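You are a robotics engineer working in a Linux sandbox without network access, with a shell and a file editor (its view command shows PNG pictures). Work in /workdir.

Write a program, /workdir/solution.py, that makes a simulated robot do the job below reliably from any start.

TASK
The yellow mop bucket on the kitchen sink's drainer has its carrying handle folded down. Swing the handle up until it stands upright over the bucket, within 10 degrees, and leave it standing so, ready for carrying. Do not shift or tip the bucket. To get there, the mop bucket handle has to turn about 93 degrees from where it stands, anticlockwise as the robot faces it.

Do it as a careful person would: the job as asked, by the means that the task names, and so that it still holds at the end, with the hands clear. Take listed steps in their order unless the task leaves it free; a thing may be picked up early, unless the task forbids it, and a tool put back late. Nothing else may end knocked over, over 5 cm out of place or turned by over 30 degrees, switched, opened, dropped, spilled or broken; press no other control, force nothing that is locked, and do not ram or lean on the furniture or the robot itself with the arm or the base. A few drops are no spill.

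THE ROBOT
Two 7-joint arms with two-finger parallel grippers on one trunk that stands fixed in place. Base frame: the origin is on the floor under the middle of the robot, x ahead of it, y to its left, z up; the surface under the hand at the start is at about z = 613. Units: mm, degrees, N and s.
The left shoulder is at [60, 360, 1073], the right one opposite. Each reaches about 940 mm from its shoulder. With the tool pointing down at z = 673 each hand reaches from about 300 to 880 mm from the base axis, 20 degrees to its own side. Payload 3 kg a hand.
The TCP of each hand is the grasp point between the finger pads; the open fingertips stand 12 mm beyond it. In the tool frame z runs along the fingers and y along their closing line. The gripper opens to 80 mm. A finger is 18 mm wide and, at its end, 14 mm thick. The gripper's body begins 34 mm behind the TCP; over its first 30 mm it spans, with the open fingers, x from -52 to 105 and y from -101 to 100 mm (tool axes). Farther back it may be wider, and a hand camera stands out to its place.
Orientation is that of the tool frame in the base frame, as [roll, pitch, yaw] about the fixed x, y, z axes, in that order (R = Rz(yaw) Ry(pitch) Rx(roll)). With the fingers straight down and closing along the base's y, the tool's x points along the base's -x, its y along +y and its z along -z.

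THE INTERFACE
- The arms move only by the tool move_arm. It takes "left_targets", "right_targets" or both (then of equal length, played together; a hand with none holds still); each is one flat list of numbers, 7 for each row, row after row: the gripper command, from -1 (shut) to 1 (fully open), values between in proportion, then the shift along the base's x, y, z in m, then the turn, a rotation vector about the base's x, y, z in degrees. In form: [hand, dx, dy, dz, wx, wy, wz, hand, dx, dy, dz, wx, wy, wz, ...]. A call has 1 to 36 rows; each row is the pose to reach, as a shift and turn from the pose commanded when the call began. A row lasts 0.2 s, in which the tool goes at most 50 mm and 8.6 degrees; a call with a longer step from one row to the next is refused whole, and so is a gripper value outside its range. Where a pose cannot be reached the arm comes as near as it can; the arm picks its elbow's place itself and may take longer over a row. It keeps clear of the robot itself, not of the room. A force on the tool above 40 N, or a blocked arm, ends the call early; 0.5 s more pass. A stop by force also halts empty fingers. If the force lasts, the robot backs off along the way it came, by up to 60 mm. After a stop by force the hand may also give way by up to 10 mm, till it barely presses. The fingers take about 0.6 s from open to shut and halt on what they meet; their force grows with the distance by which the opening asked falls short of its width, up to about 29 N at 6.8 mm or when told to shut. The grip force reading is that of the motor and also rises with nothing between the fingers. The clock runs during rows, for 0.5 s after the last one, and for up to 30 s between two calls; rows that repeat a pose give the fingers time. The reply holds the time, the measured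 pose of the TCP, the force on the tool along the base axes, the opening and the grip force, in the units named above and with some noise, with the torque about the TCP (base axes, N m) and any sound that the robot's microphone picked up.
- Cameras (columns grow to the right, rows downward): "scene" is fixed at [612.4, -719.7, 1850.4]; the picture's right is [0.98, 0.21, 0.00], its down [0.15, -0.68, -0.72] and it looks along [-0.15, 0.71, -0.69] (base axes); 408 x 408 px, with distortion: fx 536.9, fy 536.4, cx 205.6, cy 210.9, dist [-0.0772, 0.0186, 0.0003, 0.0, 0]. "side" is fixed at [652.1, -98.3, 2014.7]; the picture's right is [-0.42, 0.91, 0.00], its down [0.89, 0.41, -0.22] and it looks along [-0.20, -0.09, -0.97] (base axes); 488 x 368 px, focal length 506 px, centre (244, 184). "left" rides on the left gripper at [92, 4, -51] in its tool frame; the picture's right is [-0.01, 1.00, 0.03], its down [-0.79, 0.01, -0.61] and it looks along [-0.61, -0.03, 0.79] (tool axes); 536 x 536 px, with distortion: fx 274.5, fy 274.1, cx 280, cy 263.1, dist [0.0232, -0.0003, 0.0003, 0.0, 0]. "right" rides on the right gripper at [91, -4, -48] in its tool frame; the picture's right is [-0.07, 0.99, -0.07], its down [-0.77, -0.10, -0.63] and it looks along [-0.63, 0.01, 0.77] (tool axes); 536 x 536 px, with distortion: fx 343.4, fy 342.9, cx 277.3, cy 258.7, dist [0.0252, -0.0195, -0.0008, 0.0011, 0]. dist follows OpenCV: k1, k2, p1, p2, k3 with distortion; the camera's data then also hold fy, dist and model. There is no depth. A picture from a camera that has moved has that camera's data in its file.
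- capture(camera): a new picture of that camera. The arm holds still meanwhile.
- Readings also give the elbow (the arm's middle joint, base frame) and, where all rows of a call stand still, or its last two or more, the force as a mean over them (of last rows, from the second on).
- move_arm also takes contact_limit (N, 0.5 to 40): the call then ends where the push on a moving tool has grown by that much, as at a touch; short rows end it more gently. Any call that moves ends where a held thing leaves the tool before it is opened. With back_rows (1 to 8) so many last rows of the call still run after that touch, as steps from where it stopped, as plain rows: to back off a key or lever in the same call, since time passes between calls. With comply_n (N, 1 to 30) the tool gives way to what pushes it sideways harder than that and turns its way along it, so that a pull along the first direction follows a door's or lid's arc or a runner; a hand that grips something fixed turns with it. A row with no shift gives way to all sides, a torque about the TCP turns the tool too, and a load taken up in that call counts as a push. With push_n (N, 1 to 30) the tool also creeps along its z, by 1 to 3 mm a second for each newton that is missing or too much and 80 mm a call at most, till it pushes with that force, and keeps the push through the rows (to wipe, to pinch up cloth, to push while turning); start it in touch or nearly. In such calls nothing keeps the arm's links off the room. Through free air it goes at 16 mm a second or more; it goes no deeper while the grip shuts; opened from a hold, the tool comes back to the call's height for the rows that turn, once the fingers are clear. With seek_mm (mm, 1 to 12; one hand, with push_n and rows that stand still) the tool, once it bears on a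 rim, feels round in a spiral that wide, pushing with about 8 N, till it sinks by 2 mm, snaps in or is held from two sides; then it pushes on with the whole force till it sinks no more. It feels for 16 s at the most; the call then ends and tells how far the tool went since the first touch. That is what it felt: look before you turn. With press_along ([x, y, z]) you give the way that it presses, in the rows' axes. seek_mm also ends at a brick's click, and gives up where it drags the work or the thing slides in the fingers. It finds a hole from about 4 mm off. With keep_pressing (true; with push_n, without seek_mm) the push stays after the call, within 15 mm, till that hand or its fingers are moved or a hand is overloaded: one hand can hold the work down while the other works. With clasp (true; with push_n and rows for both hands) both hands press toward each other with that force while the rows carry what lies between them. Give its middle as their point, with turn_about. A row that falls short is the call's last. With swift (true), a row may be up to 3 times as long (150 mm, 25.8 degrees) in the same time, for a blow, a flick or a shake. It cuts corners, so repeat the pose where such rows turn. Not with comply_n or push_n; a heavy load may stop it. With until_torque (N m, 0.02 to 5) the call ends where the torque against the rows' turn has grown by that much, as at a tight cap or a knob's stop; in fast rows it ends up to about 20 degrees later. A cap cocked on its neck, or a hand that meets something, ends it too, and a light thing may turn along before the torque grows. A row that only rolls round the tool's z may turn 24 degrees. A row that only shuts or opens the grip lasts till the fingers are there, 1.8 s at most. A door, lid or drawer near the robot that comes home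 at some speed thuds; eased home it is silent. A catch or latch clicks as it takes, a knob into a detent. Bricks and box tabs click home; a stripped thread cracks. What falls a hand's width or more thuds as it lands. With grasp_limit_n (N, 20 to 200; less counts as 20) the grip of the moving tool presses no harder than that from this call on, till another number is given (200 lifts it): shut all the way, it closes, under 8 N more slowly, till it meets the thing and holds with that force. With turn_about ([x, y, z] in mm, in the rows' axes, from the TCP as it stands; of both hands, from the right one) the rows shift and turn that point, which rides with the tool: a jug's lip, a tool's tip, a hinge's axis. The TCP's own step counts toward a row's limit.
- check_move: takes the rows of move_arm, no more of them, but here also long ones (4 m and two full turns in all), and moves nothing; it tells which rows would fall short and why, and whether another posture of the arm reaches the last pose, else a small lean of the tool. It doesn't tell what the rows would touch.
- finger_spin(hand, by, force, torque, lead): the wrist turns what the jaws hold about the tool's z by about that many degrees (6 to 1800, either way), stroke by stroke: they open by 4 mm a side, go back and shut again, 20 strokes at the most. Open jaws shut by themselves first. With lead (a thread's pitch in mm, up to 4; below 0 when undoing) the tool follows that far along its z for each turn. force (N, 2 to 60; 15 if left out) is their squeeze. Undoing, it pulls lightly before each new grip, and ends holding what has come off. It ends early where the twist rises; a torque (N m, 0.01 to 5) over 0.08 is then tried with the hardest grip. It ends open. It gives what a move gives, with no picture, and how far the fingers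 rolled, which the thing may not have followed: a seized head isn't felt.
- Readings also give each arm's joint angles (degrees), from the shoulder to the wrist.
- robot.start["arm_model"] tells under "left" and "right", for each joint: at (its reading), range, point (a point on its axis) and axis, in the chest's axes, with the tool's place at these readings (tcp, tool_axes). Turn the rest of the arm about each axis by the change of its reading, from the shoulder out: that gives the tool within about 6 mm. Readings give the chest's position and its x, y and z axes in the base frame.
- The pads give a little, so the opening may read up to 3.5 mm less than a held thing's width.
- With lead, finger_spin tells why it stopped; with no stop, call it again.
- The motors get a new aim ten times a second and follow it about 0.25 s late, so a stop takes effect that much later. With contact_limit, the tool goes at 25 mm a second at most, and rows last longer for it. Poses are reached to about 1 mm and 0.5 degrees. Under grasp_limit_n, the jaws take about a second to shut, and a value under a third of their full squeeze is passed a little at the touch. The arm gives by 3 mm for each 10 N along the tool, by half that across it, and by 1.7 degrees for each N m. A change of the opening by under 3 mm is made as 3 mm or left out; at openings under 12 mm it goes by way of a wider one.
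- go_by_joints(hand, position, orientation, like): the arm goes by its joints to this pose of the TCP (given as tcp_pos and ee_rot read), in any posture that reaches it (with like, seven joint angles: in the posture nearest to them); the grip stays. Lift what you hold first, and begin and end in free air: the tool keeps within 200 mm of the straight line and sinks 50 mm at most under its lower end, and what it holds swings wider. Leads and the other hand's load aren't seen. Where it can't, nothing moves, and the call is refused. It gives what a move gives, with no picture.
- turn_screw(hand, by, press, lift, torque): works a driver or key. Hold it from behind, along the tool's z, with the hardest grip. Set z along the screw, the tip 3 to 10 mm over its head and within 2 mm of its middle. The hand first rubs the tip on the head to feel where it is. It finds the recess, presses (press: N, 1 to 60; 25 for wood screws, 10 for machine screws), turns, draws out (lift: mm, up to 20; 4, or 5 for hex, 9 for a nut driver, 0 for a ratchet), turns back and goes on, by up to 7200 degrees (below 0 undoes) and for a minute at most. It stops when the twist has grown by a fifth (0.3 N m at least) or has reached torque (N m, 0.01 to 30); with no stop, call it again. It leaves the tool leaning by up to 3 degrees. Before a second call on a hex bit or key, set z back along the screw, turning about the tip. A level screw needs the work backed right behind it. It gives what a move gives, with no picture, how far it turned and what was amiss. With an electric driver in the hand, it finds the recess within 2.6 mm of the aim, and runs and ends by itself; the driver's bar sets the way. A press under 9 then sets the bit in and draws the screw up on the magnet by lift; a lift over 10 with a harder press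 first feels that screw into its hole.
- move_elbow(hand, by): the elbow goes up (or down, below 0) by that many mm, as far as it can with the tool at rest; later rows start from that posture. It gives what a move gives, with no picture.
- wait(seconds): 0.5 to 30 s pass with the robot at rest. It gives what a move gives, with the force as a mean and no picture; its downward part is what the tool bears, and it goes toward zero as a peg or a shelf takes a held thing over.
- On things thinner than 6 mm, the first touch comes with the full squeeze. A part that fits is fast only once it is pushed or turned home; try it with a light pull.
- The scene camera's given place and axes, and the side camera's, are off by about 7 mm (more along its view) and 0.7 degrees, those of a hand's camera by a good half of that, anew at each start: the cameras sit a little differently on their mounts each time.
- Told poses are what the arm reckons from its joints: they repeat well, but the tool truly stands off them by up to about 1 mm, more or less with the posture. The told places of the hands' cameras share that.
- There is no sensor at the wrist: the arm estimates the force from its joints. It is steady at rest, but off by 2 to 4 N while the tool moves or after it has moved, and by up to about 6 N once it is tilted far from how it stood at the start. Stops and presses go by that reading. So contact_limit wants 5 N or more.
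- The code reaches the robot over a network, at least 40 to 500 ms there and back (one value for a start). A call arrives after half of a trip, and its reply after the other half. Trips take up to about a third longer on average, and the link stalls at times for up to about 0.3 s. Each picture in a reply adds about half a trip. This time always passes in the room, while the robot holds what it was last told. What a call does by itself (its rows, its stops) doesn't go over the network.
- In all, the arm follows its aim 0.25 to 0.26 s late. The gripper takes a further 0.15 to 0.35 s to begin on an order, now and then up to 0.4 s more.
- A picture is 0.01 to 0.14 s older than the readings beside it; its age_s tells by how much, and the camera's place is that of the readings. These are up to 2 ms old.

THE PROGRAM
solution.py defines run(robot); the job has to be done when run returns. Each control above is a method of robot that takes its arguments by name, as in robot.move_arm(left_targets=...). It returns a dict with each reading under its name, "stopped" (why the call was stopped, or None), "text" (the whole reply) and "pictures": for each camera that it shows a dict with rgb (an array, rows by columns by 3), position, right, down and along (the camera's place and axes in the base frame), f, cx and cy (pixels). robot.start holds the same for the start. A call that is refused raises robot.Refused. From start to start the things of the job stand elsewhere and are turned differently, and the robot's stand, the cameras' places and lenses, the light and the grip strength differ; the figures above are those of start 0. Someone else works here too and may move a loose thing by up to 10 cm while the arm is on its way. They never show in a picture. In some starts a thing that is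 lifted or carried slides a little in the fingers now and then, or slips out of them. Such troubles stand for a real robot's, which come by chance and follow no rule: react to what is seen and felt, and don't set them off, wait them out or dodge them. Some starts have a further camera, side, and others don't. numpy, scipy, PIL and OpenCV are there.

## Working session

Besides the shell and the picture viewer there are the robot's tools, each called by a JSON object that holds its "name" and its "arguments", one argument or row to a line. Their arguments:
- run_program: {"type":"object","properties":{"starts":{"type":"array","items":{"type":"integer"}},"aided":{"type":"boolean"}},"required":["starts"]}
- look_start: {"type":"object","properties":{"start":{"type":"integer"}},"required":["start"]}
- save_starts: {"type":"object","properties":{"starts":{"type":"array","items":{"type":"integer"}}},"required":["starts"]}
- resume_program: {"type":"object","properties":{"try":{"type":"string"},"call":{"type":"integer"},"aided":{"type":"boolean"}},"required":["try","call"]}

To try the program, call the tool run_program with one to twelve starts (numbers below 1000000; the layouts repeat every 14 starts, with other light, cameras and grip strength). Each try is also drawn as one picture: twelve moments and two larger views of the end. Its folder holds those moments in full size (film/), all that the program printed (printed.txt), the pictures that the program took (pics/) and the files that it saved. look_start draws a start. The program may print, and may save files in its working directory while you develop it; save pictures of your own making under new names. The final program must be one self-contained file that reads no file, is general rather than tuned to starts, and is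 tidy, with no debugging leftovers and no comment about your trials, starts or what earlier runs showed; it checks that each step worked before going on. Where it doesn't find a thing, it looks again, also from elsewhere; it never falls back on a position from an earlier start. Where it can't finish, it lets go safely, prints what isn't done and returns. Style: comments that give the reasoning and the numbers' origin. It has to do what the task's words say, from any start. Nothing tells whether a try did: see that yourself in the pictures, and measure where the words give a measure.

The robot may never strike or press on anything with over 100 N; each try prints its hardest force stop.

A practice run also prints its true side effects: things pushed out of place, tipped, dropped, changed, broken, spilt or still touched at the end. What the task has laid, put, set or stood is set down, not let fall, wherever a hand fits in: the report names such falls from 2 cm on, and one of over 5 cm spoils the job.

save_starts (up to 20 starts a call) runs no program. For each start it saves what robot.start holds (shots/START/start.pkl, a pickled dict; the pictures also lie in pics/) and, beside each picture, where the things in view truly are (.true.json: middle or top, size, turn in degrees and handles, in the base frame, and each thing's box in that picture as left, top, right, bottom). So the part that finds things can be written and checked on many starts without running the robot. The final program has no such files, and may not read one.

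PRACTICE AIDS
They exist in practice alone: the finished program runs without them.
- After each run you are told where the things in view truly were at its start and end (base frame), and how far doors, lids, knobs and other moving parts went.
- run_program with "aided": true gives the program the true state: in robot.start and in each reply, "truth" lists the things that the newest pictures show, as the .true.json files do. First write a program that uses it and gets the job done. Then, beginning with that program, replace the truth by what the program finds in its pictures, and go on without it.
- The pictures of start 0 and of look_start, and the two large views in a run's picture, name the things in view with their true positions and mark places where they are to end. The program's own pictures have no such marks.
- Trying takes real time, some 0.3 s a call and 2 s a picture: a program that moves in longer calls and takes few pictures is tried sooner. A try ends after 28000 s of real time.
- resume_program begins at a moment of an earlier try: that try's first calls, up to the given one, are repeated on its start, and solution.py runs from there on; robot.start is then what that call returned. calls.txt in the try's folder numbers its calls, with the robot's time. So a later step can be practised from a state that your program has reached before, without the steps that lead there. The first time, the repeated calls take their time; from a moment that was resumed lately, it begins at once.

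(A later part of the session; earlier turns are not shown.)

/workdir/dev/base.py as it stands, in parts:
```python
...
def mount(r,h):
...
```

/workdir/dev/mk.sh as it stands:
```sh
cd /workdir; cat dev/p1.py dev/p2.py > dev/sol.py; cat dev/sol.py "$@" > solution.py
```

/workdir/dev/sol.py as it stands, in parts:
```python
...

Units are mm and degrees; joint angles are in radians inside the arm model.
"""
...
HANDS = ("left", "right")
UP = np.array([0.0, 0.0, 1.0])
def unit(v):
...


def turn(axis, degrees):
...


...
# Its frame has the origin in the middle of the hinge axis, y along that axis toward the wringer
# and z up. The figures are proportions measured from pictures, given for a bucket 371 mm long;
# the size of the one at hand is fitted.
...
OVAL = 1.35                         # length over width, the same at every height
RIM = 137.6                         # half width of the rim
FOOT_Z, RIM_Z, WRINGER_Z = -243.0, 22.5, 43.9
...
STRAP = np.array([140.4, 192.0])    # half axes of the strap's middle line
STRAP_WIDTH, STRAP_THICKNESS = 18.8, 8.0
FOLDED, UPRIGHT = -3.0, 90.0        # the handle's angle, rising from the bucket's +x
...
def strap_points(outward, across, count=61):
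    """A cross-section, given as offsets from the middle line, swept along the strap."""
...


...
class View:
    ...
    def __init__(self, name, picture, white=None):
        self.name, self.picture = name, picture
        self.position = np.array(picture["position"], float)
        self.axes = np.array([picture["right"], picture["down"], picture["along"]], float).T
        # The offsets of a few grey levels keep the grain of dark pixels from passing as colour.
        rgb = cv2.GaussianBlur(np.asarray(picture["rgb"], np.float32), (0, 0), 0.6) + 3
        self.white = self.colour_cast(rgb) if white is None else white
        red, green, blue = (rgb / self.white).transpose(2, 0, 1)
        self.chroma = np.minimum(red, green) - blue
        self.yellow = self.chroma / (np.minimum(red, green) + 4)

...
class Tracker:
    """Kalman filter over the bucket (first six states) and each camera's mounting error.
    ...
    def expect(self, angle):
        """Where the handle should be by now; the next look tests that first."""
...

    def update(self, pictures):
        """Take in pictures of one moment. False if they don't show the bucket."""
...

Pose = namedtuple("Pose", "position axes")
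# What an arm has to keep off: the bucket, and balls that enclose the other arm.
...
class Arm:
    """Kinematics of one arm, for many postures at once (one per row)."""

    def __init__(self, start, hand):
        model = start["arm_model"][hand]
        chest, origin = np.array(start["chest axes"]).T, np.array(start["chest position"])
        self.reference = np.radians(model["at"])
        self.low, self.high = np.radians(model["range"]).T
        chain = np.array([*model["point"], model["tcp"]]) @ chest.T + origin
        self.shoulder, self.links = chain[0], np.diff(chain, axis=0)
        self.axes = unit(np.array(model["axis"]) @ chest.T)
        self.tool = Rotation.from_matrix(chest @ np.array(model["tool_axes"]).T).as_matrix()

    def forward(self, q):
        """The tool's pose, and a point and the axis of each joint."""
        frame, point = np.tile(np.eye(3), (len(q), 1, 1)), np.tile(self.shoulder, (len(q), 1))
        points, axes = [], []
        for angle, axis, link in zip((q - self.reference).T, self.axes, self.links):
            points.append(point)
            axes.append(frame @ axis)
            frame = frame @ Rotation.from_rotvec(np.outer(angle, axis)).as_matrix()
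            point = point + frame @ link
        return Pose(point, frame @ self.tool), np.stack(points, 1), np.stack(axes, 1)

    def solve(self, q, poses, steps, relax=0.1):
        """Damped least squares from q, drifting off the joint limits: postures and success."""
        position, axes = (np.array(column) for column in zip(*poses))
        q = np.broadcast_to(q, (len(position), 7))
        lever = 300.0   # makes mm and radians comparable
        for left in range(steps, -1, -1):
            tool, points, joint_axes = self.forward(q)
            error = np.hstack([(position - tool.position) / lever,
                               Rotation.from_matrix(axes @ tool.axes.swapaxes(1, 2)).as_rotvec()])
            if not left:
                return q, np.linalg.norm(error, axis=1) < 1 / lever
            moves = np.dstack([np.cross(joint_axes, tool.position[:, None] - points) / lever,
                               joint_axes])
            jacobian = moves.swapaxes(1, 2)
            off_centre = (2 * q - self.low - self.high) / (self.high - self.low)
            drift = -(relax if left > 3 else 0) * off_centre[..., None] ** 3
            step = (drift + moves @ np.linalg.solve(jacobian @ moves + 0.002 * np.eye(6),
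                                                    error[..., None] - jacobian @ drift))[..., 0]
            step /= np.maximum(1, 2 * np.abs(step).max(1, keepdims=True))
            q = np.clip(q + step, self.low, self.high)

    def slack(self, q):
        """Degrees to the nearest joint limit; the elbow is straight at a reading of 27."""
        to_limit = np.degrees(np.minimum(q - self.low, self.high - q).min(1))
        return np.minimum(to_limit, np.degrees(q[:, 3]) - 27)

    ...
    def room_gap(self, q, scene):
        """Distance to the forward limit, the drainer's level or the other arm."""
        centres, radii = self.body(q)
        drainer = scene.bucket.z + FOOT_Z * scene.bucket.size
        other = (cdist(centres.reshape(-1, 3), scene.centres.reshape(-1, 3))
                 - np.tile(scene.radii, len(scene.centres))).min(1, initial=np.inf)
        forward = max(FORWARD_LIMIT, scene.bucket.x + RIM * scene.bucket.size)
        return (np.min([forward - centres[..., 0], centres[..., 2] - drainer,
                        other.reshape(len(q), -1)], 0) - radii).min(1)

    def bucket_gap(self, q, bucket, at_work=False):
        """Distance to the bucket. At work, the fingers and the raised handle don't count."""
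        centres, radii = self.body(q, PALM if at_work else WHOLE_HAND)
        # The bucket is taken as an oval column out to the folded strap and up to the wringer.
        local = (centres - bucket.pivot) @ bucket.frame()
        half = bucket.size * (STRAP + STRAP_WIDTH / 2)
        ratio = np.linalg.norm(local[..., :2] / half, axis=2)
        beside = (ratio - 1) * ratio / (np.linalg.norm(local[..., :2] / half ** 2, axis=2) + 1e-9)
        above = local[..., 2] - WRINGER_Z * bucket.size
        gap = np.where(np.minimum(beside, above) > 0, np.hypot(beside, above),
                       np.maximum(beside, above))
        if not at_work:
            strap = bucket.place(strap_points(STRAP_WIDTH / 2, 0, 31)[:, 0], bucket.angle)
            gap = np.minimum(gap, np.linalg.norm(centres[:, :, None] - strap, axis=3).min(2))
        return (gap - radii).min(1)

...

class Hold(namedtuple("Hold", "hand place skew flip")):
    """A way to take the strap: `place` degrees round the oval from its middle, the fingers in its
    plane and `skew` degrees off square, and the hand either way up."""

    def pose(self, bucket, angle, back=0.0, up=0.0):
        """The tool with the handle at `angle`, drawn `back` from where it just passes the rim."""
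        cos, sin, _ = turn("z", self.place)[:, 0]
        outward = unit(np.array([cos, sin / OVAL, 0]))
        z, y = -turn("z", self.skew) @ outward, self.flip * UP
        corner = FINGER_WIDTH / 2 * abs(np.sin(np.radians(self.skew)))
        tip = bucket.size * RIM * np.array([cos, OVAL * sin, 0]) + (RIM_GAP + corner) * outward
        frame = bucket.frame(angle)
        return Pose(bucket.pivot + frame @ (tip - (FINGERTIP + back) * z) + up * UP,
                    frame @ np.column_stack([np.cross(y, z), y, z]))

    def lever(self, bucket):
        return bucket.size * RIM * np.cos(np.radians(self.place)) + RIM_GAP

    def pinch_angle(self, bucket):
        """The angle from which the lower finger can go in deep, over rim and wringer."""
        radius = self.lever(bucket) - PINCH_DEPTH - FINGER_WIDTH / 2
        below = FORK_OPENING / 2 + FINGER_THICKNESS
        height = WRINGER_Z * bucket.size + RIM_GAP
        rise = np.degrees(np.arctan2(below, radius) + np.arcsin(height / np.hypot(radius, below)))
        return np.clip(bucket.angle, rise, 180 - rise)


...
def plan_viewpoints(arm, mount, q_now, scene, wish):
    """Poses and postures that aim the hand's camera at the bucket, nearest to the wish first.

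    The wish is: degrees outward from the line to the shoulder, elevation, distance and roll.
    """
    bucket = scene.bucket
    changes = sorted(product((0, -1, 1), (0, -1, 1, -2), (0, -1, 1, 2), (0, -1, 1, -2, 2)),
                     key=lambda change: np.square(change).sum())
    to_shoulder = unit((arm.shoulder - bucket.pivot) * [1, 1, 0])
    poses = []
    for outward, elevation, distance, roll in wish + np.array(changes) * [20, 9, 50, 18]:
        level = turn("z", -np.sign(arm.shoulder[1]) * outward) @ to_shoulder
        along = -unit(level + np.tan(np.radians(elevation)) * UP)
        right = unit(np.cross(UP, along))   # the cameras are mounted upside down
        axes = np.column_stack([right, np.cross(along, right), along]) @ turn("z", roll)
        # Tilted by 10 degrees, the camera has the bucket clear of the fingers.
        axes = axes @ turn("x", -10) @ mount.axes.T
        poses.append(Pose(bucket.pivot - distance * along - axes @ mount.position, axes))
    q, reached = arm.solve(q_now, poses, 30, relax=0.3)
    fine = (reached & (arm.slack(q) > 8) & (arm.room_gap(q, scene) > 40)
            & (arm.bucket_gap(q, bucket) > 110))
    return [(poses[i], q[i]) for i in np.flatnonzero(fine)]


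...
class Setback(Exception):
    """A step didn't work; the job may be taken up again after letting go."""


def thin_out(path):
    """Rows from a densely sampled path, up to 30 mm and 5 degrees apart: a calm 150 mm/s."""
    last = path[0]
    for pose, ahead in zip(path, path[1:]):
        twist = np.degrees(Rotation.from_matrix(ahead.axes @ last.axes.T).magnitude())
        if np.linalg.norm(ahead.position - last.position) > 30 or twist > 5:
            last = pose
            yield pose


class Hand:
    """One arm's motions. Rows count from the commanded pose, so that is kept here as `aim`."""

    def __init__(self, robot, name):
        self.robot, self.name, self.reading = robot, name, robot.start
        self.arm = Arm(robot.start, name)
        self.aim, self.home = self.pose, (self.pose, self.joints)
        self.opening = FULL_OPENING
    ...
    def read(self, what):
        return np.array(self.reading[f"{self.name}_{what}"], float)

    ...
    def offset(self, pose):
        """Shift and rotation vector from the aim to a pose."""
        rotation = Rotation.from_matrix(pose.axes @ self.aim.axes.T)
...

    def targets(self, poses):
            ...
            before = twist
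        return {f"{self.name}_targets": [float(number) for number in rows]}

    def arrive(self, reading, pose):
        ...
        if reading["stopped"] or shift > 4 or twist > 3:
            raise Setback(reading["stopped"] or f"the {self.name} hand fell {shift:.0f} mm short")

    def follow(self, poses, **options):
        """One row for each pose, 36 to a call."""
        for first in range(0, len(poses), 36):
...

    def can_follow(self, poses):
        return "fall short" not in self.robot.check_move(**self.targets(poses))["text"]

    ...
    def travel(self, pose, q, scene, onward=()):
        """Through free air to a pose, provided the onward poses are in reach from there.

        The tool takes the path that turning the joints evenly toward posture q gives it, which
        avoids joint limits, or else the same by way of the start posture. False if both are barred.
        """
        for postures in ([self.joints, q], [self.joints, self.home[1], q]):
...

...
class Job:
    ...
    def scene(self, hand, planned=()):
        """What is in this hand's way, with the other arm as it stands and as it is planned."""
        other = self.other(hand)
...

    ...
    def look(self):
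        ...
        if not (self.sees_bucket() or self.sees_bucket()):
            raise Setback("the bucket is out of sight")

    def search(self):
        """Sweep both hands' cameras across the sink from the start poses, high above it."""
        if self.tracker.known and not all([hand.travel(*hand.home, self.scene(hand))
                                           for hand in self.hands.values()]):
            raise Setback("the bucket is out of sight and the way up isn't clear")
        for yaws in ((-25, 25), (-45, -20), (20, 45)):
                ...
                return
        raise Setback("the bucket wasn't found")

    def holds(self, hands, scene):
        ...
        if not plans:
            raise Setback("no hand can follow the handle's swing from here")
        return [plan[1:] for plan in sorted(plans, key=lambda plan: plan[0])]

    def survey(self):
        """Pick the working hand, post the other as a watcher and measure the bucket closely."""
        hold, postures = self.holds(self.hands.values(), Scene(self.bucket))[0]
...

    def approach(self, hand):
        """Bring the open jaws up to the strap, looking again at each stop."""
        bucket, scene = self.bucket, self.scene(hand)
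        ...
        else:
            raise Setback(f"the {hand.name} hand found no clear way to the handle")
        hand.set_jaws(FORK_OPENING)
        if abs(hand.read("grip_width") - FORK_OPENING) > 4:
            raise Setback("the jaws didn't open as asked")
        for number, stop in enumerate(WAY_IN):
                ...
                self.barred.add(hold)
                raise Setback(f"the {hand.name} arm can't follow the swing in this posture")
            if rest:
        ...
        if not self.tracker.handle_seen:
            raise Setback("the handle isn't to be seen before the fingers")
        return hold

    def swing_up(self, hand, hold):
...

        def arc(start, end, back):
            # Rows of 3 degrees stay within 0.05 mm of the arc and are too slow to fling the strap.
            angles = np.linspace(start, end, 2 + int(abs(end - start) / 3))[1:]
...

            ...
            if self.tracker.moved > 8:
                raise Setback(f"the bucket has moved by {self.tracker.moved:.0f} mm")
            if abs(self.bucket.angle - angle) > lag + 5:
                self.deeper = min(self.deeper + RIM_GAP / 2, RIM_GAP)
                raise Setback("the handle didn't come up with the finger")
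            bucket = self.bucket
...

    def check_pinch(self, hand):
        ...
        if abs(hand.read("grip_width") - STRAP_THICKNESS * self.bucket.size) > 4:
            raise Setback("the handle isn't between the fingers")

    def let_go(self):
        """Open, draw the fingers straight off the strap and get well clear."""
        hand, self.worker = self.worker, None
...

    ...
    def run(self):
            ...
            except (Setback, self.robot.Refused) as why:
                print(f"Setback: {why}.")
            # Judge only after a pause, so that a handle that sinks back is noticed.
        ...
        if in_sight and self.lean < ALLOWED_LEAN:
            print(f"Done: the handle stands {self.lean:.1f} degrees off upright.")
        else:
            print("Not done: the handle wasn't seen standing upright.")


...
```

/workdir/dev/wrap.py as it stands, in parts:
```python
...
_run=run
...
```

```bash
cd /workdir && cat > dev/p2.py <<'E'


# ---------------------------------------------------------------------------------------------
# The arms' reach and the room they need
# ---------------------------------------------------------------------------------------------

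Pose = namedtuple("Pose", "position axes")
# What an arm has to keep off: the bucket, and balls (x, y, z, radius) round the other arm.
Scene = namedtuple("Scene", "bucket balls")

# From the gripper's data, in the tool frame.
FINGERTIP, FINGER_WIDTH, FINGER_THICKNESS, FULL_OPENING = 12.0, 18.0, 14.0, 80.0
PALM = np.array([(x, y, z) for z in (-34, -85) for x, y in [
    *product((-25, 0, 35), (-101, -50, 0, 50, 101)), *product((-52, 70, 105), (-25, 25))]], float)
WHOLE_HAND = np.vstack([PALM, [(0, y, FINGERTIP) for y in (-54, -27, 0, 27, 54)]])

# The sink unit is over 600 mm deep and the robot needs 300 mm to stand before it, so the wall
# is out of the way of an arm that keeps short of this x, or of the bucket's far side.
FORWARD_LIMIT = 880.0


class Arm:
    """Kinematics of one arm, for many postures at once (one per row)."""

    def __init__(self, start, hand):
        model = start["arm_model"][hand]
        chest, origin = np.array(start["chest axes"]).T, np.array(start["chest position"])
        self.reference = np.radians(model["at"])
        self.low, self.high = np.radians(model["range"]).T
        chain = np.array([*model["point"], model["tcp"]]) @ chest.T + origin
        self.shoulder, self.links = chain[0], np.diff(chain, axis=0)
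        self.axes = unit(np.array(model["axis"]) @ chest.T)
        self.tool = Rotation.from_matrix(chest @ np.array(model["tool_axes"]).T).as_matrix()
        # The shoulder and the column under it are there in any posture.
        self.column = np.array([(*(self.shoulder - depth * UP), 120) for depth in (0, 120, 240)])

    def forward(self, q):
        """The tool's pose, and a point and the axis of each joint."""
        frame, point = np.tile(np.eye(3), (len(q), 1, 1)), np.tile(self.shoulder, (len(q), 1))
        points, axes = [], []
        for angle, axis, link in zip((q - self.reference).T, self.axes, self.links):
            points.append(point)
            axes.append(frame @ axis)
            frame = frame @ Rotation.from_rotvec(np.outer(angle, axis)).as_matrix()
            point = point + frame @ link
        return Pose(point, frame @ self.tool), np.stack(points, 1), np.stack(axes, 1)

    def solve(self, q, poses, steps, relax=0.1):
        """Damped least squares from q, drifting off the joint limits: postures and success."""
        position, axes = (np.array(column) for column in zip(*poses))
        q = np.broadcast_to(q, (len(position), 7))
        lever = 300.0   # makes mm and radians comparable
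        for to_go in range(steps, -1, -1):
            tool, points, joint_axes = self.forward(q)
            error = np.hstack([(position - tool.position) / lever,
                               Rotation.from_matrix(axes @ tool.axes.swapaxes(1, 2)).as_rotvec()])
            if not to_go:
                return q, np.linalg.norm(error, axis=1) < 1 / lever
            moves = np.dstack([np.cross(joint_axes, tool.position[:, None] - points) / lever,
                               joint_axes])
            jacobian = moves.swapaxes(1, 2)
            off_centre = (2 * q - self.low - self.high) / (self.high - self.low)
            drift = -(relax if to_go > 3 else 0) * off_centre[..., None] ** 3
            step = (drift + moves @ np.linalg.solve(jacobian @ moves + 0.002 * np.eye(6),
                                                    error[..., None] - jacobian @ drift))[..., 0]
            step /= np.maximum(1, 2 * np.abs(step).max(1, keepdims=True))
            q = np.clip(q + step, self.low, self.high)

    def slack(self, q):
        """Degrees to the nearest joint limit; the elbow is straight at a reading of 27."""
        to_limit = np.degrees(np.minimum(q - self.low, self.high - q).min(1))
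        return np.minimum(to_limit, np.degrees(q[:, 3]) - 27)

    def balls(self, q, hand_points=WHOLE_HAND):
        """For each posture, points on the hand and balls round the links, sized from pictures."""
        tool, joints, _ = self.forward(q)
        shoulder, elbow, wrist = joints[:, 0], joints[:, 3], joints[:, 4]
        balls = [((shoulder + joints[:, 2]) / 2, 90), (joints[:, 2], 90), (elbow, 100),
                 ((2 * elbow + wrist) / 3, 80), ((elbow + 2 * wrist) / 3, 110), (wrist, 110),
                 (joints[:, 6], 80), (tool.position - 130 * tool.axes[:, :, 2], 70),
                 *[(tool.position + tool.axes @ point, 0) for point in hand_points]]
        return np.stack([np.insert(centres, 3, radius, axis=1) for centres, radius in balls], 1)

    def room_gap(self, q, scene):
        """Distance to the forward limit, the drainer's level or the other arm."""
        bucket, balls = scene.bucket, self.balls(q).reshape(-1, 4)
        gaps = [max(FORWARD_LIMIT, bucket.x + RIM * bucket.size) - balls[:, 0],
                balls[:, 2] - (bucket.z + FOOT_Z * bucket.size),
                (cdist(balls[:, :3], scene.balls[:, :3]) - scene.balls[:, 3]).min(1)]
        return (np.min(gaps, 0) - balls[:, 3]).reshape(len(q), -1).min(1)

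    def bucket_gap(self, q, bucket, at_work=False):
        """Distance to the bucket. At work, the fingers and the raised handle don't count."""
        balls = self.balls(q, PALM if at_work else WHOLE_HAND)
        centres, radii = balls[..., :3], balls[..., 3]
        # The bucket is taken as an oval column out to the folded strap and up to the wringer.
        local = (centres - bucket.pivot) @ bucket.frame()
        half = bucket.size * (STRAP + STRAP_WIDTH / 2)
        ratio = np.linalg.norm(local[..., :2] / half, axis=2)
        beside = (ratio - 1) * ratio / (np.linalg.norm(local[..., :2] / half ** 2, axis=2) + 1e-9)
        above = local[..., 2] - WRINGER_Z * bucket.size
        gap = np.where(np.minimum(beside, above) > 0, np.hypot(beside, above),
                       np.maximum(beside, above))
        if not at_work:
            strap = bucket.place(strap_points(STRAP_WIDTH / 2, 0, 31)[:, 0], bucket.angle)
            gap = np.minimum(gap, np.linalg.norm(centres[:, :, None] - strap, axis=3).min(2))
        return (gap - radii).min(1)

    def way_is_clear(self, way, scene):
        # 35 mm is three times the error of a first sight; the balls are 20 mm too ample.
        room = self.room_gap(way, scene)
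        return self.bucket_gap(way, scene.bucket).min() > 35 and room.min() > min(room[0], 0) - 20


# ---------------------------------------------------------------------------------------------
# Planning
# ---------------------------------------------------------------------------------------------

# Round the folded strap, jaws this wide put the upper fingertip level with the rim: it can't
# slip under the rim and tip the bucket on the way up.
FORK_OPENING = 32.0
RIM_GAP = 3.0           # fingertips to rim while passing it; that leaves 9 mm of strap to lift
PINCH_DEPTH = 10.0      # so much further in, the pads cover the strap's whole width
LET_GO = 60.0           # so far back from the pinch, the fingertips are 40 mm clear of the strap
# Stops on the way in, as (back, up). At the first the whole hand, 101 mm to each side of the
# TCP, is still above the wringer.
WAY_IN = ((90.0, 180.0), (70.0, 80.0), (50.0, 0.0), (20.0, 0.0))


class Hold(namedtuple("Hold", "hand place skew flip")):
    """A way to take the strap: `place` degrees round the oval from its middle, the fingers in its
    plane and `skew` degrees off square, and the hand either way up."""

    def pose(self, bucket, angle, back=0.0, up=0.0):
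        """The tool with the handle at `angle`, drawn `back` from where it just passes the rim."""
        cos, sin, _ = turn("z", self.place)[:, 0]
        outward = unit(np.array([cos, sin / OVAL, 0]))
        z, y = -turn("z", self.skew) @ outward, self.flip * UP
        corner = FINGER_WIDTH / 2 * abs(np.sin(np.radians(self.skew)))
        tip = bucket.size * RIM * np.array([cos, OVAL * sin, 0]) + (RIM_GAP + corner) * outward
        frame = bucket.frame(angle)
        rise = up * abs(np.cos(np.radians(angle)))      # a raised handle is high enough as it is
        return Pose(bucket.pivot + frame @ (tip - (FINGERTIP + back) * z) + rise * UP,
                    frame @ np.column_stack([np.cross(y, z), y, z]))

    def course(self, bucket, steps):
        """The stops on the way in, the swing in so many steps, and the way off."""
        return [*(self.pose(bucket, bucket.angle, *stop) for stop in WAY_IN),
                *(self.pose(bucket, angle) for angle in np.linspace(bucket.angle, UPRIGHT, steps)),
                self.pose(bucket, UPRIGHT, LET_GO)]

    def arc(self, bucket, start, end, back):
        """Rows of 3 degrees stay within 0.05 mm of the arc and are too slow to fling the strap."""
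        angles = np.linspace(start, end, 2 + int(abs(end - start) / 3))[1:]
        return [self.pose(bucket, angle, back) for angle in angles]

    def lever(self, bucket):
        return bucket.size * RIM * np.cos(np.radians(self.place)) + RIM_GAP

    def pinch_angle(self, bucket):
        """The angle from which the lower finger can go in deep, over rim and wringer."""
        radius = self.lever(bucket) - PINCH_DEPTH - FINGER_WIDTH / 2
        below = FORK_OPENING / 2 + FINGER_THICKNESS
        height = WRINGER_Z * bucket.size + RIM_GAP
        rise = np.degrees(np.arctan2(below, radius) + np.arcsin(height / np.hypot(radius, below)))
        return np.clip(bucket.angle, rise, 180 - rise)


def plan_holds(arm, hand, q_now, scene):
    """The holds that this arm can carry through, as (cost, hold, postures along its course)."""
    # The places leave out 10 to 35 degrees, where the fingers would meet the wringer's clip.
    places = (-60, -52, -45, -37, -30, -20, -10, 0, 38, 45, 52, 60)
    choices = [Hold(hand, *c) for c in product(places, (-28, -14, 0, 14, 28), (1, -1))]
    # A seven-joint arm has many postures for a pose; each hold is tried from several.
    tries = 8
    holds = tries * choices
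    scatter = np.random.default_rng(0).normal(size=(len(holds), 7))
    q = np.clip(q_now + scatter * [0.7, 0.5, 0.9, 0.2, 1.0, 0.5, 1.3], arm.low, arm.high)
    postures, possible, slack, room = [], True, np.inf, np.inf
    for poses in zip(*(hold.course(scene.bucket, 8) for hold in choices)):
        steps, relax = (6, 0.1) if postures else (30, 0.3)
        q, reached = arm.solve(q, tries * poses, steps, relax)
        postures.append(q)
        possible &= reached & (arm.bucket_gap(q, scene.bucket, at_work=True) > PINCH_DEPTH + 2)
        slack, room = np.minimum(slack, arm.slack(q)), np.minimum(room, arm.room_gap(q, scene))
    pace = np.degrees(np.abs(np.diff(postures, axis=0)).max((0, 2)))    # high near a singularity
    possible &= (slack > 3) & (room > 0) & (pace < 45)
    # Best is a square hold with a long lever, in an easy posture near the present one.
    place, skew = np.array([(hold.place, hold.skew) for hold in holds]).T
    cost = (30 / np.cos(np.radians(place)) + 0.7 * np.abs(skew) + 1.5 * np.maximum(0, 28 - slack)
            + 0.7 * np.maximum(0, pace - 15) + 0.2 * np.maximum(0, 80 - room)
            + 2 * np.abs(postures[0] - q_now).sum(1))
    best = {}
    for i in sorted(np.flatnonzero(possible), key=cost.__getitem__):
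        best.setdefault(holds[i], (cost[i], holds[i], [q[i] for q in postures]))
    return list(best.values())


def plan_viewpoints(arm, mount, q_now, scene, wish):
    """Poses and postures that aim the hand's camera at the bucket, nearest to the wish first.

    The wish is: degrees outward from the line to the shoulder, elevation, distance and roll.
    """
    bucket = scene.bucket
    changes = sorted(product((0, -1, 1, 2), (0, -1, 1, -2), (0, -1, 1, 2), (0, -1, 1, -2, 2)),
                     key=lambda change: np.square(change).sum())
    to_shoulder = unit((arm.shoulder - bucket.pivot) * [1, 1, 0])
    poses = []
    for outward, elevation, distance, roll in wish + np.array(changes) * [20, 9, 50, 18]:
        level = turn("z", -np.sign(arm.shoulder[1]) * outward) @ to_shoulder
        along = -unit(level + np.tan(np.radians(elevation)) * UP)
        right = unit(np.cross(UP, along))   # the cameras are mounted upside down
        axes = np.column_stack([right, np.cross(along, right), along]) @ turn("z", roll)
        # Tilted by 10 degrees, the camera has the bucket clear of the fingers.
        axes = axes @ turn("x", -10) @ mount.axes.T
        poses.append(Pose(bucket.pivot - distance * along - axes @ mount.position, axes))
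    q, reached = arm.solve(q_now, poses, 30, relax=0.3)
    # The gap leaves room for someone to move the bucket by 100 mm.
    fine = (reached & (arm.slack(q) > 8) & (arm.room_gap(q, scene) > 40)
            & (arm.bucket_gap(q, bucket) > 110))
    return [(poses[i], q[i]) for i in np.flatnonzero(fine)]


def plan_steps_away(arm, q_now, pose, scene):
    """Straight 130 mm shifts that don't near the bucket, those that gain most room first."""
    directions = unit(np.array([d for d in product((-1, 0, 1), (-1, 0, 1), (0, 0.4, 1)) if any(d)]))
    q, fine = q_now, True
    start = arm.bucket_gap(q_now[None], scene.bucket)[0]
    for distance in np.linspace(0, 130, 11)[1:]:
        poses = [Pose(pose.position + distance * d, pose.axes) for d in directions]
        q, reached = arm.solve(q, poses, 5)
        gap = arm.bucket_gap(q, scene.bucket)
        fine &= reached & (arm.slack(q) > 3) & (arm.room_gap(q, scene) > -20) & (gap > start - 3)
    gain = gap + 40 * directions[:, 2] + 2 * np.minimum(arm.slack(q), 25)
    return [poses[i] for i in np.argsort(-gain) if fine[i]]


# ---------------------------------------------------------------------------------------------
# Moving
# ---------------------------------------------------------------------------------------------

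SHORTLIST = 12      # so many planned moves are put to the robot's own check before giving up


class Setback(Exception):
    """A step didn't work; the job may be taken up again after letting go."""


def thin_out(path):
    """Rows from a densely sampled path, up to 30 mm and 5 degrees apart: a calm 150 mm/s."""
    last = path[0]
    for pose, ahead in zip(path, path[1:]):
        twist = np.degrees(Rotation.from_matrix(ahead.axes @ last.axes.T).magnitude())
        if np.linalg.norm(ahead.position - last.position) > 30 or twist > 5:
            last = pose
            yield pose


class Hand:
    """One arm's motions. Rows count from the commanded pose, so that is kept here as `aim`."""

    def __init__(self, robot, name):
        self.robot, self.name, self.reading = robot, name, robot.start
        self.arm = Arm(robot.start, name)
        self.aim, self.home, self.home_joints = self.pose, self.pose, self.joints
        self.opening = FULL_OPENING
        camera = robot.start["pictures"][name]
        axes = np.array([camera["right"], camera["down"], camera["along"]]).T
        self.mount = Pose((camera["position"] - self.aim.position) @ self.aim.axes,
                          Rotation.from_matrix(self.aim.axes.T @ axes).as_matrix())

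    def read(self, what):
        return np.array(self.reading[f"{self.name}_{what}"], float)

    @property
    def pose(self):
        return Pose(self.read("tcp_pos"), turn("xyz", self.read("ee_rot")))

    @property
    def joints(self):
        return np.radians(self.read("joint angles"))

    def offset(self, pose):
        """Shift and rotation vector from the aim to a pose."""
        rotation = Rotation.from_matrix(pose.axes @ self.aim.axes.T)
        return pose.position - self.aim.position, rotation.as_rotvec(degrees=True)

    def targets(self, poses):
        rows, before = [], np.zeros(3)
        for shift, twist in map(self.offset, poses):
            if np.linalg.norm(twist - before) > 180:    # past half a turn, keep on the same way
                twist -= 360 * unit(twist)
            rows += [2 * self.opening / FULL_OPENING - 1, *(shift / 1000), *twist]
            before = twist
        return {f"{self.name}_targets": [float(number) for number in rows]}

    def follow(self, poses, **options):
        """One row for each pose, 36 to a call."""
        for first in range(0, len(poses), 36):
            rows = poses[first:first + 36]
            self.reading = self.robot.move_arm(**self.targets(rows), **options)
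            self.aim, stopped = rows[-1], self.reading["stopped"]
            shift, twist = map(np.linalg.norm, self.offset(self.pose))
            # Poses are reached to 1 mm. Once stopped or short, the robot aims at where it is.
            if stopped or shift > 1.5 or twist > 1.5:
                self.aim = self.pose
            if stopped or shift > 4 or twist > 3:
                raise Setback(stopped or f"the {self.name} hand fell {shift:.0f} mm short")

    def can_follow(self, poses):
        try:
            return "fall short" not in self.robot.check_move(**self.targets(poses))["text"]
        except self.robot.Refused:      # longer than the robot will check
            return False

    def line(self, pose, speed, **options):
        """Straight to a pose at `speed` mm/s; a row lasts 0.2 s."""
        shift, twist = self.offset(pose)
        count = 1 + int(max(np.linalg.norm(shift) / (0.2 * speed), np.linalg.norm(twist) / 5))
        self.follow([Pose(self.aim.position + part * shift,
                          Rotation.from_rotvec(part * twist, degrees=True).as_matrix()
                          @ self.aim.axes) for part in np.arange(1, count + 1) / count], **options)

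    def set_jaws(self, opening):
        self.opening = opening
        self.follow([self.aim] * 5)     # the fingers start up to 0.75 s late and take 0.6 s

    def travel(self, pose, q, scene, onward=()):
        """Through free air to a pose, provided the onward poses are in reach from there.

        The tool takes the path that turning the joints evenly toward posture q gives it, which
        avoids joint limits, or else the same by way of the start posture. False if both are barred.
        """
        for postures in ([self.joints, q], [self.joints, self.home_joints, q]):
            way = np.vstack([np.linspace(a, b, 200) for a, b in zip(postures, postures[1:])])
            path = [Pose(*tool) for tool in zip(*self.arm.forward(way)[0])]
            if self.arm.way_is_clear(way, scene) and self.can_follow([*path[::25], pose, *onward]):
                self.follow([*thin_out(path), pose, pose])
                return True
        return False

    def go_to_view(self, scene, wish):
        choices = plan_viewpoints(self.arm, self.mount, self.joints, scene, wish)
        return any(self.travel(pose, q, scene) for pose, q in choices[:SHORTLIST])

    def step_away(self, scene):
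        for pose in plan_steps_away(self.arm, self.joints, self.aim, scene)[:SHORTLIST]:
            if self.can_follow([pose]):
                self.line(pose, speed=100)
                return


# ---------------------------------------------------------------------------------------------
# The job
# ---------------------------------------------------------------------------------------------

ATTEMPTS = 6
GOOD_LEAN, ALLOWED_LEAN = 5.0, 10.0     # aim for half of what the task allows
TOUCH = 10.0    # N; the force reading is itself off by up to 6 N with the tool tilted
# Viewpoints: the free hand watches from its own side, out of the way. The working hand looks
# with its camera rolled to either side, which makes a mounting error show with opposite signs.
WATCH = (25, 40, 520, 0)
SURVEY = ((0, 45, 480, -60), (0, 55, 330, 60))


class Job:
    def __init__(self, robot):
        self.robot = robot
        self.hands = {name: Hand(robot, name) for name in HANDS}
        self.cameras = list(robot.start["pictures"])
        self.tracker = Tracker(self.cameras)
        self.worker = None      # the hand that is down at the bucket
        self.surveyed = set()   # hands whose camera's mounting error has been measured
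        self.barred = set()     # holds that the robot turned out not to reach
        self.deeper = 0.0       # added to the reach under the strap once it has slid off

    @property
    def bucket(self):
        return self.tracker.bucket

    @property
    def lean(self):
        return abs(self.bucket.angle - UPRIGHT) if self.tracker.handle_seen else np.inf

    def other(self, hand):
        return next(other for other in self.hands.values() if other is not hand)

    def scene(self, hand, planned=()):
        """What is in this hand's way, with the other arm as it stands and as it is planned."""
        other = self.other(hand)
        balls = other.arm.balls(np.array([other.joints, *planned]))
        return Scene(self.bucket, np.vstack([other.arm.column, *balls]))

    def sees_bucket(self):
        pictures = {name: self.robot.capture(camera=name)["pictures"][name]
                    for name in self.cameras}
        seen = self.tracker.update(pictures)
        if seen and self.tracker.moved > 20:    # elsewhere, other holds are in reach
            self.barred.clear()
        return seen

    def look(self):
        # The second go is for a bucket that was being moved between the pictures.
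        if not (self.sees_bucket() or self.sees_bucket()):
            raise Setback("the bucket is out of sight")

    def search(self):
        """Sweep both hands' cameras across the sink from the start poses, high above it."""
        for hand in self.hands.values():
            if self.tracker.known and not hand.travel(hand.home, hand.home_joints,
                                                      self.scene(hand)):
                raise Setback("the bucket is out of sight and the way up isn't clear")
        for yaws in ((0, 0), (-25, 25), (-45, -20), (20, 45)):
            for hand, yaw in zip(self.hands.values(), yaws):
                ahead = turn("z", yaw) @ turn("y", -35) @ turn("y", 180)
                hand.line(Pose(hand.home.position, ahead), speed=100)
            if self.sees_bucket():
                return
        raise Setback("the bucket wasn't found")

    def holds(self, scenes):
        """Holds with their postures, best first, for the hands whose scenes are given."""
        plans = [plan for hand, scene in scenes.items()
                 for plan in plan_holds(hand.arm, hand.name, hand.home_joints, scene)]
        holds = [(hold, postures) for _, hold, postures in sorted(plans) if hold not in self.barred]
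        if not holds:
            raise Setback("no hand can follow the handle's swing")
        return holds

    def survey(self):
        """Pick the working hand, post the other as a watcher and measure the bucket closely."""
        hold, postures = self.holds({hand: Scene(self.bucket, self.other(hand).arm.column)
                                     for hand in self.hands.values()})[0]
        hand = self.hands[hold.hand]
        watcher = self.other(hand)
        watcher.go_to_view(self.scene(watcher, postures), WATCH)
        self.look()
        if hand not in self.surveyed:
            for *place, roll in SURVEY:
                # The last roll is toward the way that the hand has to turn for its hold.
                if hand.go_to_view(self.scene(hand), (*place, hold.flip * roll)):
                    self.look()
            self.surveyed.add(hand)
        return hand

    def reach(self, hand):
        """Take the hand to the first stop of the best hold that the robot can carry through."""
        scene = self.scene(hand)
        choices = self.holds({hand: Scene(self.bucket, self.other(hand).arm.column)})
        for hold, postures in choices[:SHORTLIST]:
            first, *onward = hold.course(self.bucket, 14)
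            if hand.travel(first, postures[0], scene, onward):
                return hold
            self.barred.add(hold)
        raise Setback(f"the {hand.name} hand found no clear way to the handle")

    def approach(self, hand, hold):
        """Bring the open jaws up to the strap, looking again at each stop."""
        hand.set_jaws(FORK_OPENING)
        if abs(hand.read("grip_width") - FORK_OPENING) > 4:
            raise Setback("the jaws didn't open as asked")
        for number, (back, _) in enumerate(WAY_IN):
            self.look()
            here, *onward = hold.course(self.bucket, 20)[number:]
            # A small change is made up for on the way; a large one needs a new plan.
            off = np.linalg.norm(here.position - hand.aim.position)
            if off > back / 4:
                raise Setback(f"the handle is {off:.0f} mm from where it was")
            if not hand.can_follow(onward):
                self.barred.add(hold)
                raise Setback(f"the {hand.name} arm can't follow the swing in this posture")
            if number + 1 < len(WAY_IN):
                self.worker = hand
                hand.line(onward[0], speed=25, contact_limit=TOUCH)
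        if not self.tracker.handle_seen:
            raise Setback("the handle isn't to be seen before the fingers")

    def lift_past_rim(self, hand, hold):
        """Put the jaws round the strap and raise it on the lower finger. Returns the hand's angle.

        A pinch on the 9 mm beside the rim would squeeze the strap out or jam the fingers against
        the rim, and either would shift the bucket. Lying loose, the strap passes on no such force.
        """
        bucket = self.bucket
        angle = hold.pinch_angle(bucket)
        hand.line(hold.pose(bucket, bucket.angle, -self.deeper), speed=20, contact_limit=TOUCH)
        if angle != bucket.angle:
            hand.follow(hold.arc(bucket, bucket.angle, angle, -self.deeper), contact_limit=TOUCH)
            lag = np.degrees((FORK_OPENING - STRAP_THICKNESS) / 2 / hold.lever(bucket))
            self.tracker.expect(angle - lag * np.sign(angle - bucket.angle))
            self.look()
            if self.tracker.moved > PINCH_DEPTH:
                raise Setback(f"the bucket has moved by {self.tracker.moved:.0f} mm")
            if abs(self.bucket.angle - angle) > 2 * lag:
                self.deeper = min(self.deeper + RIM_GAP / 2, RIM_GAP)
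                raise Setback("the handle didn't come up with the finger")
        return angle

    def swing_upright(self, hand, hold, angle):
        hand.line(hold.pose(self.bucket, angle, -PINCH_DEPTH), speed=20, contact_limit=TOUCH)
        hand.set_jaws(0.0)
        self.check_pinch(hand)
        hand.follow(hold.arc(self.bucket, angle, UPRIGHT, -PINCH_DEPTH), contact_limit=2 * TOUCH)
        self.tracker.expect(UPRIGHT)
        self.check_pinch(hand)

    def check_pinch(self, hand):
        # The pads give, so the opening may read up to 3.5 mm less than the strap is thick.
        if abs(hand.read("grip_width") - STRAP_THICKNESS * self.bucket.size) > 4:
            raise Setback("the handle isn't between the fingers")

    def let_go(self):
        """Open, draw the fingers straight off the strap and get well clear."""
        hand, self.worker = self.worker, None
        if hand is None:
            return
        hand.set_jaws(FORK_OPENING)
        position, axes = hand.aim
        hand.line(Pose(position - LET_GO * axes[:, 2], axes), speed=40)
        self.sees_bucket()
        hand.step_away(self.scene(hand))

    def attempt(self):
        hand = self.survey()
        if self.lean <= GOOD_LEAN:
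            return
        hold = self.reach(hand)
        try:
            self.approach(hand, hold)
            self.swing_upright(hand, hold, self.lift_past_rim(hand, hold))
        finally:
            self.let_go()

    def run(self):
        in_sight = self.tracker.update(self.robot.start["pictures"])
        for _ in range(ATTEMPTS):
            try:
                if not in_sight:
                    self.search()
                self.attempt()
            except (Setback, self.robot.Refused) as why:
                print(f"Setback: {why}.")
            # Only friction holds the handle up, so judge after a pause in which it could sink.
            self.robot.wait(seconds=2)
            in_sight = self.sees_bucket()
            if in_sight and self.lean <= GOOD_LEAN:
                break
        if in_sight and self.lean < ALLOWED_LEAN:
            print(f"Done: the handle stands {self.lean:.1f} degrees off upright.")
        else:
            print("Not done: the handle wasn't seen standing upright.")


def run(robot):
    Job(robot).run()
E
python3 - <<'E'
p=open('/workdir/dev/wrap.py').read()
p=p.replace("    _run(P)\n","""    _reach=Job.reach; holds=[]
    def reach(s,h):
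        r=_reach(s,h); print('HOLD',r); holds.append(tuple(r)); return r
    Job.reach=reach
    import io,contextlib; buf=io.StringIO()
    try:
        with contextlib.redirect_stdout(buf): _run(P)
    finally:
        t=buf.getvalue(); open('log.txt','w').write(t)
        print('\\n'.join(l[:170] for l in t.split('\\n') if l.startswith(('HOLD','Setback','Done','Not','LOOK False','   check','   REF','gap','released','NOTE'))))
        if P.truth is not None and P.first is not None: print('shift',(P.truth-P.first)[:4].round(1))
""")
open('/workdir/dev/wrap.py','w').write(p)
E
bash dev/mk.sh dev/wrap.py; python3 -m pyflakes dev/sol.py 2>&1 | head
```

```text
python3.13: No module named pyflakes
```

{"name": "run_program", "arguments": {
  "starts": [4,1,2,5,7,8,9,11,12,14,17,27],
  "aided": true
}}

```text
start 4: the program ran to its end; ended at 63 s after 66 calls; force stops 0; side effects: none; picture: runs/011_start4/film.png
truly, at the start (base frame, mm): mop bucket handle middle [519.0, -210.0, 1116.0], turned to 93.0 degrees (shut 93.0, open -93.0); mop bucket middle [584.0, -152.0, 1025.0], turned -48.0 degrees
truly, at the end (base frame, mm): mop bucket handle middle [583.0, -152.0, 1208.0], turned to 0.2 degrees (shut 93.0, open -93.0); mop bucket middle [584.0, -152.0, 1025.0], turned -48.0 degrees
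truly, parts that move: mop bucket handle turns from 93 (shut) to -93 (open) degrees: 93 at the start, 0.2 to 93 on the way, 0.2 at the end
HOLD Hold(hand='left', place=-45, skew=0, flip=1)
Done: the handle stands 0.0 degrees off upright.
shift [ 0.   0.   0.  -0.2]

start 1: the program ran to its end; ended at 72 s after 66 calls; force stops 0; side effects: none; picture: runs/011_start1/film.png
truly, at the start (base frame, mm): mop bucket handle middle [777.0, -158.0, 1124.0], turned to 93.0 degrees (shut 93.0, open -93.0)
truly, at the end (base frame, mm): mop bucket handle middle [764.0, -69.0, 1220.0], turned to 0.2 degrees (shut 93.0, open -93.0); mop bucket middle [763.0, -69.0, 1030.0], turned 8.0 degrees
truly, parts that move: mop bucket handle turns from 93 (shut) to -93 (open) degrees: 93 at the start, 0.2 to 93 on the way, 0.2 at the end; kitchen sink hot tap head turns from 0 (shut) to 85 (open) degrees: 0 at the start, 0 to 0 on the way, 0 at the end
HOLD Hold(hand='right', place=-20, skew=0, flip=1)
Done: the handle stands 0.3 degrees off upright.
shift [ 0. -1.  0. -0.]

start 2: the program ran to its end; ended at 78 s after 66 calls; force stops 0; side effects: none; picture: runs/011_start2/film.png
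truly, at the start (base frame, mm): mop bucket handle middle [500.0, -152.0, 1136.0], turned to 93.0 degrees (shut 93.0, open -93.0)
truly, at the end (base frame, mm): mop bucket handle middle [590.0, -169.0, 1233.0], turned to -0.6 degrees (shut 93.0, open -93.0); mop bucket middle [589.0, -169.0, 1041.0], turned -101.0 degrees
truly, parts that move: mop bucket handle turns from 93 (shut) to -93 (open) degrees: 93 at the start, -0.6 to 93 on the way, -0.6 at the end
HOLD Hold(hand='right', place=-10, skew=0, flip=-1)
Done: the handle stands 0.7 degrees off upright.
shift [-1.  0.  0.  0.]

start 5: the program ran to its end; ended at 113 s after 84 calls; force stops 0; side effects: none; picture: runs/011_start5/film.png
truly, at the start (base frame, mm): mop bucket handle middle [721.0, 157.0, 1149.0], turned to 93.0 degrees (shut 93.0, open -93.0)
truly, at the end (base frame, mm): mop bucket handle middle [654.0, 91.0, 1248.0], turned to -0.1 degrees (shut 93.0, open -93.0); mop bucket middle [654.0, 91.0, 1051.0], turned 135.0 degrees
truly, parts that move: mop bucket handle turns from 93 (shut) to -93 (open) degrees: 93 at the start, -0.1 to 93 on the way, -0.1 at the end
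HOLD Hold(hand='left', place=38, skew=0, flip=-1)
Setback: the handle is 24 mm from where it was.
HOLD Hold(hand='left', place=38, skew=0, flip=-1)
Done: the handle stands 0.0 degrees off upright.
shift [0.  0.  0.  0.1]

start 7: the program ran to its end; ended at 71 s after 66 calls; force stops 0; side effects: none; picture: runs/011_start7/film.png
truly, at the start (base frame, mm): mop bucket handle middle [705.0, 9.0, 1141.0], turned to 93.0 degrees (shut 93.0, open -93.0)
truly, at the end (base frame, mm): mop bucket handle middle [765.0, 80.0, 1239.0], turned to -0.2 degrees (shut 93.0, open -93.0); mop bucket middle [765.0, 80.0, 1045.0], turned -41.0 degrees
truly, parts that move: mop bucket handle turns from 93 (shut) to -93 (open) degrees: 93 at the start, -0.2 to 93 on the way, -0.2 at the end
HOLD Hold(hand='left', place=-30, skew=0, flip=1)
Done: the handle stands 0.2 degrees off upright.
shift [ 0.  0.  0. -0.]

start 8: the program ran to its end; ended at 65 s after 66 calls; force stops 0; side effects: none; picture: runs/011_start8/film.png
truly, at the start (base frame, mm): mop bucket handle middle [493.0, -51.0, 1128.0], turned to 93.0 degrees (shut 93.0, open -93.0)
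truly, at the end (base frame, mm): mop bucket handle middle [579.0, -51.0, 1220.0], turned to 0.0 degrees (shut 93.0, open -93.0); mop bucket middle [579.0, -51.0, 1038.0], turned -90.0 degrees
truly, parts that move: mop bucket handle turns from 93 (shut) to -93 (open) degrees: 93 at the start, 0 to 93 on the way, 0 at the end
HOLD Hold(hand='left', place=-10, skew=0, flip=1)
Done: the handle stands 0.2 degrees off upright.
shift [ 0.   0.   0.  -0.6]

start 9: the program ran to its end; ended at 65 s after 66 calls; force stops 0; side effects: none; picture: runs/011_start9/film.png
truly, at the start (base frame, mm): mop bucket handle middle [580.0, 74.0, 1150.0], turned to 93.0 degrees (shut 93.0, open -93.0)
truly, at the end (base frame, mm): mop bucket handle middle [659.0, 17.0, 1253.0], turned to -0.0 degrees (shut 93.0, open -93.0); mop bucket middle [659.0, 17.0, 1048.0], turned -126.0 degrees
truly, parts that move: mop bucket handle turns from 93 (shut) to -93 (open) degrees: 93 at the start, -0 to 93 on the way, -0 at the end
HOLD Hold(hand='right', place=38, skew=0, flip=-1)
Done: the handle stands 0.3 degrees off upright.
shift [ 0.   0.   0.  -0.1]

start 11: the program ran to its end; ended at 72 s after 66 calls; force stops 0; side effects: none; picture: runs/011_start11/film.png
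truly, at the start (base frame, mm): mop bucket handle middle [675.0, -237.0, 1123.0], turned to 93.0 degrees (shut 93.0, open -93.0)
truly, at the end (base frame, mm): mop bucket handle middle [660.0, -152.0, 1214.0], turned to -0.1 degrees (shut 93.0, open -93.0); mop bucket middle [660.0, -152.0, 1033.0], turned 10.0 degrees
truly, parts that move: mop bucket handle turns from 93 (shut) to -93 (open) degrees: 93 at the start, -0.1 to 93 on the way, -0.1 at the end; kitchen sink hot tap head turns from 0 (shut) to 85 (open) degrees: 0 at the start, 0 to 0 on the way, 0 at the end
HOLD Hold(hand='right', place=-10, skew=0, flip=1)
Done: the handle stands 0.0 degrees off upright.
shift [ 0.   0.   0.  -0.2]

start 12: the program ran to its end; ended at 89 s after 66 calls; force stops 0; side effects: none; picture: runs/011_start12/film.png
truly, at the start (base frame, mm): mop bucket handle middle [664.0, 131.0, 1113.0], turned to 93.0 degrees (shut 93.0, open -93.0)
truly, at the end (base frame, mm): mop bucket handle middle [623.0, 54.0, 1203.0], turned to -0.1 degrees (shut 93.0, open -93.0); mop bucket middle [623.0, 55.0, 1023.0], turned 152.0 degrees
truly, parts that move: mop bucket handle turns from 93 (shut) to -93 (open) degrees: 93 at the start, -0.1 to 93 on the way, -0.1 at the end
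HOLD Hold(hand='left', place=38, skew=0, flip=-1)
Done: the handle stands 0.0 degrees off upright.
shift [-1.   1.   0.  -0.2]

start 14: the program ran to its end; ended at 78 s after 66 calls; force stops 0; side effects: none; picture: runs/011_start14/film.png
truly, at the start (base frame, mm): mop bucket handle middle [610.0, -228.0, 1115.0], turned to 93.0 degrees (shut 93.0, open -93.0)
truly, at the end (base frame, mm): mop bucket handle middle [668.0, -165.0, 1206.0], turned to -0.0 degrees (shut 93.0, open -93.0); mop bucket middle [668.0, -165.0, 1026.0], turned -43.0 degrees
truly, parts that move: mop bucket handle turns from 93 (shut) to -93 (open) degrees: 93 at the start, 0 to 93 on the way, -0 at the end
HOLD Hold(hand='left', place=-30, skew=0, flip=1)
Done: the handle stands 0.2 degrees off upright.
shift [ 0.  -1.   0.  -0.2]

start 17: the program ran to its end; ended at 91 s after 66 calls; force stops 0; side effects: none; picture: runs/011_start17/film.png
truly, at the start (base frame, mm): mop bucket handle middle [635.0, -363.0, 1154.0], turned to 93.0 degrees (shut 93.0, open -93.0)
truly, at the end (base frame, mm): mop bucket handle middle [636.0, -264.0, 1258.0], turned to 0.1 degrees (shut 93.0, open -93.0); mop bucket middle [636.0, -264.0, 1051.0], turned -1.0 degrees
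truly, parts that move: mop bucket handle turns from 93 (shut) to -93 (open) degrees: 93 at the start, 0.1 to 93 on the way, 0.1 at the end; kitchen sink hot tap head turns from 0 (shut) to 85 (open) degrees: 0 at the start, 0 to 0 on the way, 0 at the end; kitchen sink cold tap head turns from 0 (shut) to 85 (open) degrees: 0 at the start, 0 to 0 on the way, 0 at the end
HOLD Hold(hand='right', place=-10, skew=0, flip=1)
Done: the handle stands 0.1 degrees off upright.
shift [0.  0.  0.  0.1]

start 27: the program ran to its end; ended at 92 s after 66 calls; force stops 0; side effects: none; picture: runs/011_start27/film.png
truly, at the start (base frame, mm): mop bucket handle middle [661.0, -147.0, 1145.0], turned to 93.0 degrees (shut 93.0, open -93.0)
truly, at the end (base frame, mm): mop bucket handle middle [576.0, -186.0, 1243.0], turned to 0.1 degrees (shut 93.0, open -93.0); mop bucket middle [576.0, -186.0, 1048.0], turned 115.0 degrees
truly, parts that move: mop bucket handle turns from 93 (shut) to -93 (open) degrees: 93 at the start, 0.1 to 93 on the way, 0.1 at the end
HOLD Hold(hand='left', place=45, skew=0, flip=-1)
Done: the handle stands 0.2 degrees off upright.
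shift [-1.   1.   0.  -0.4]
```

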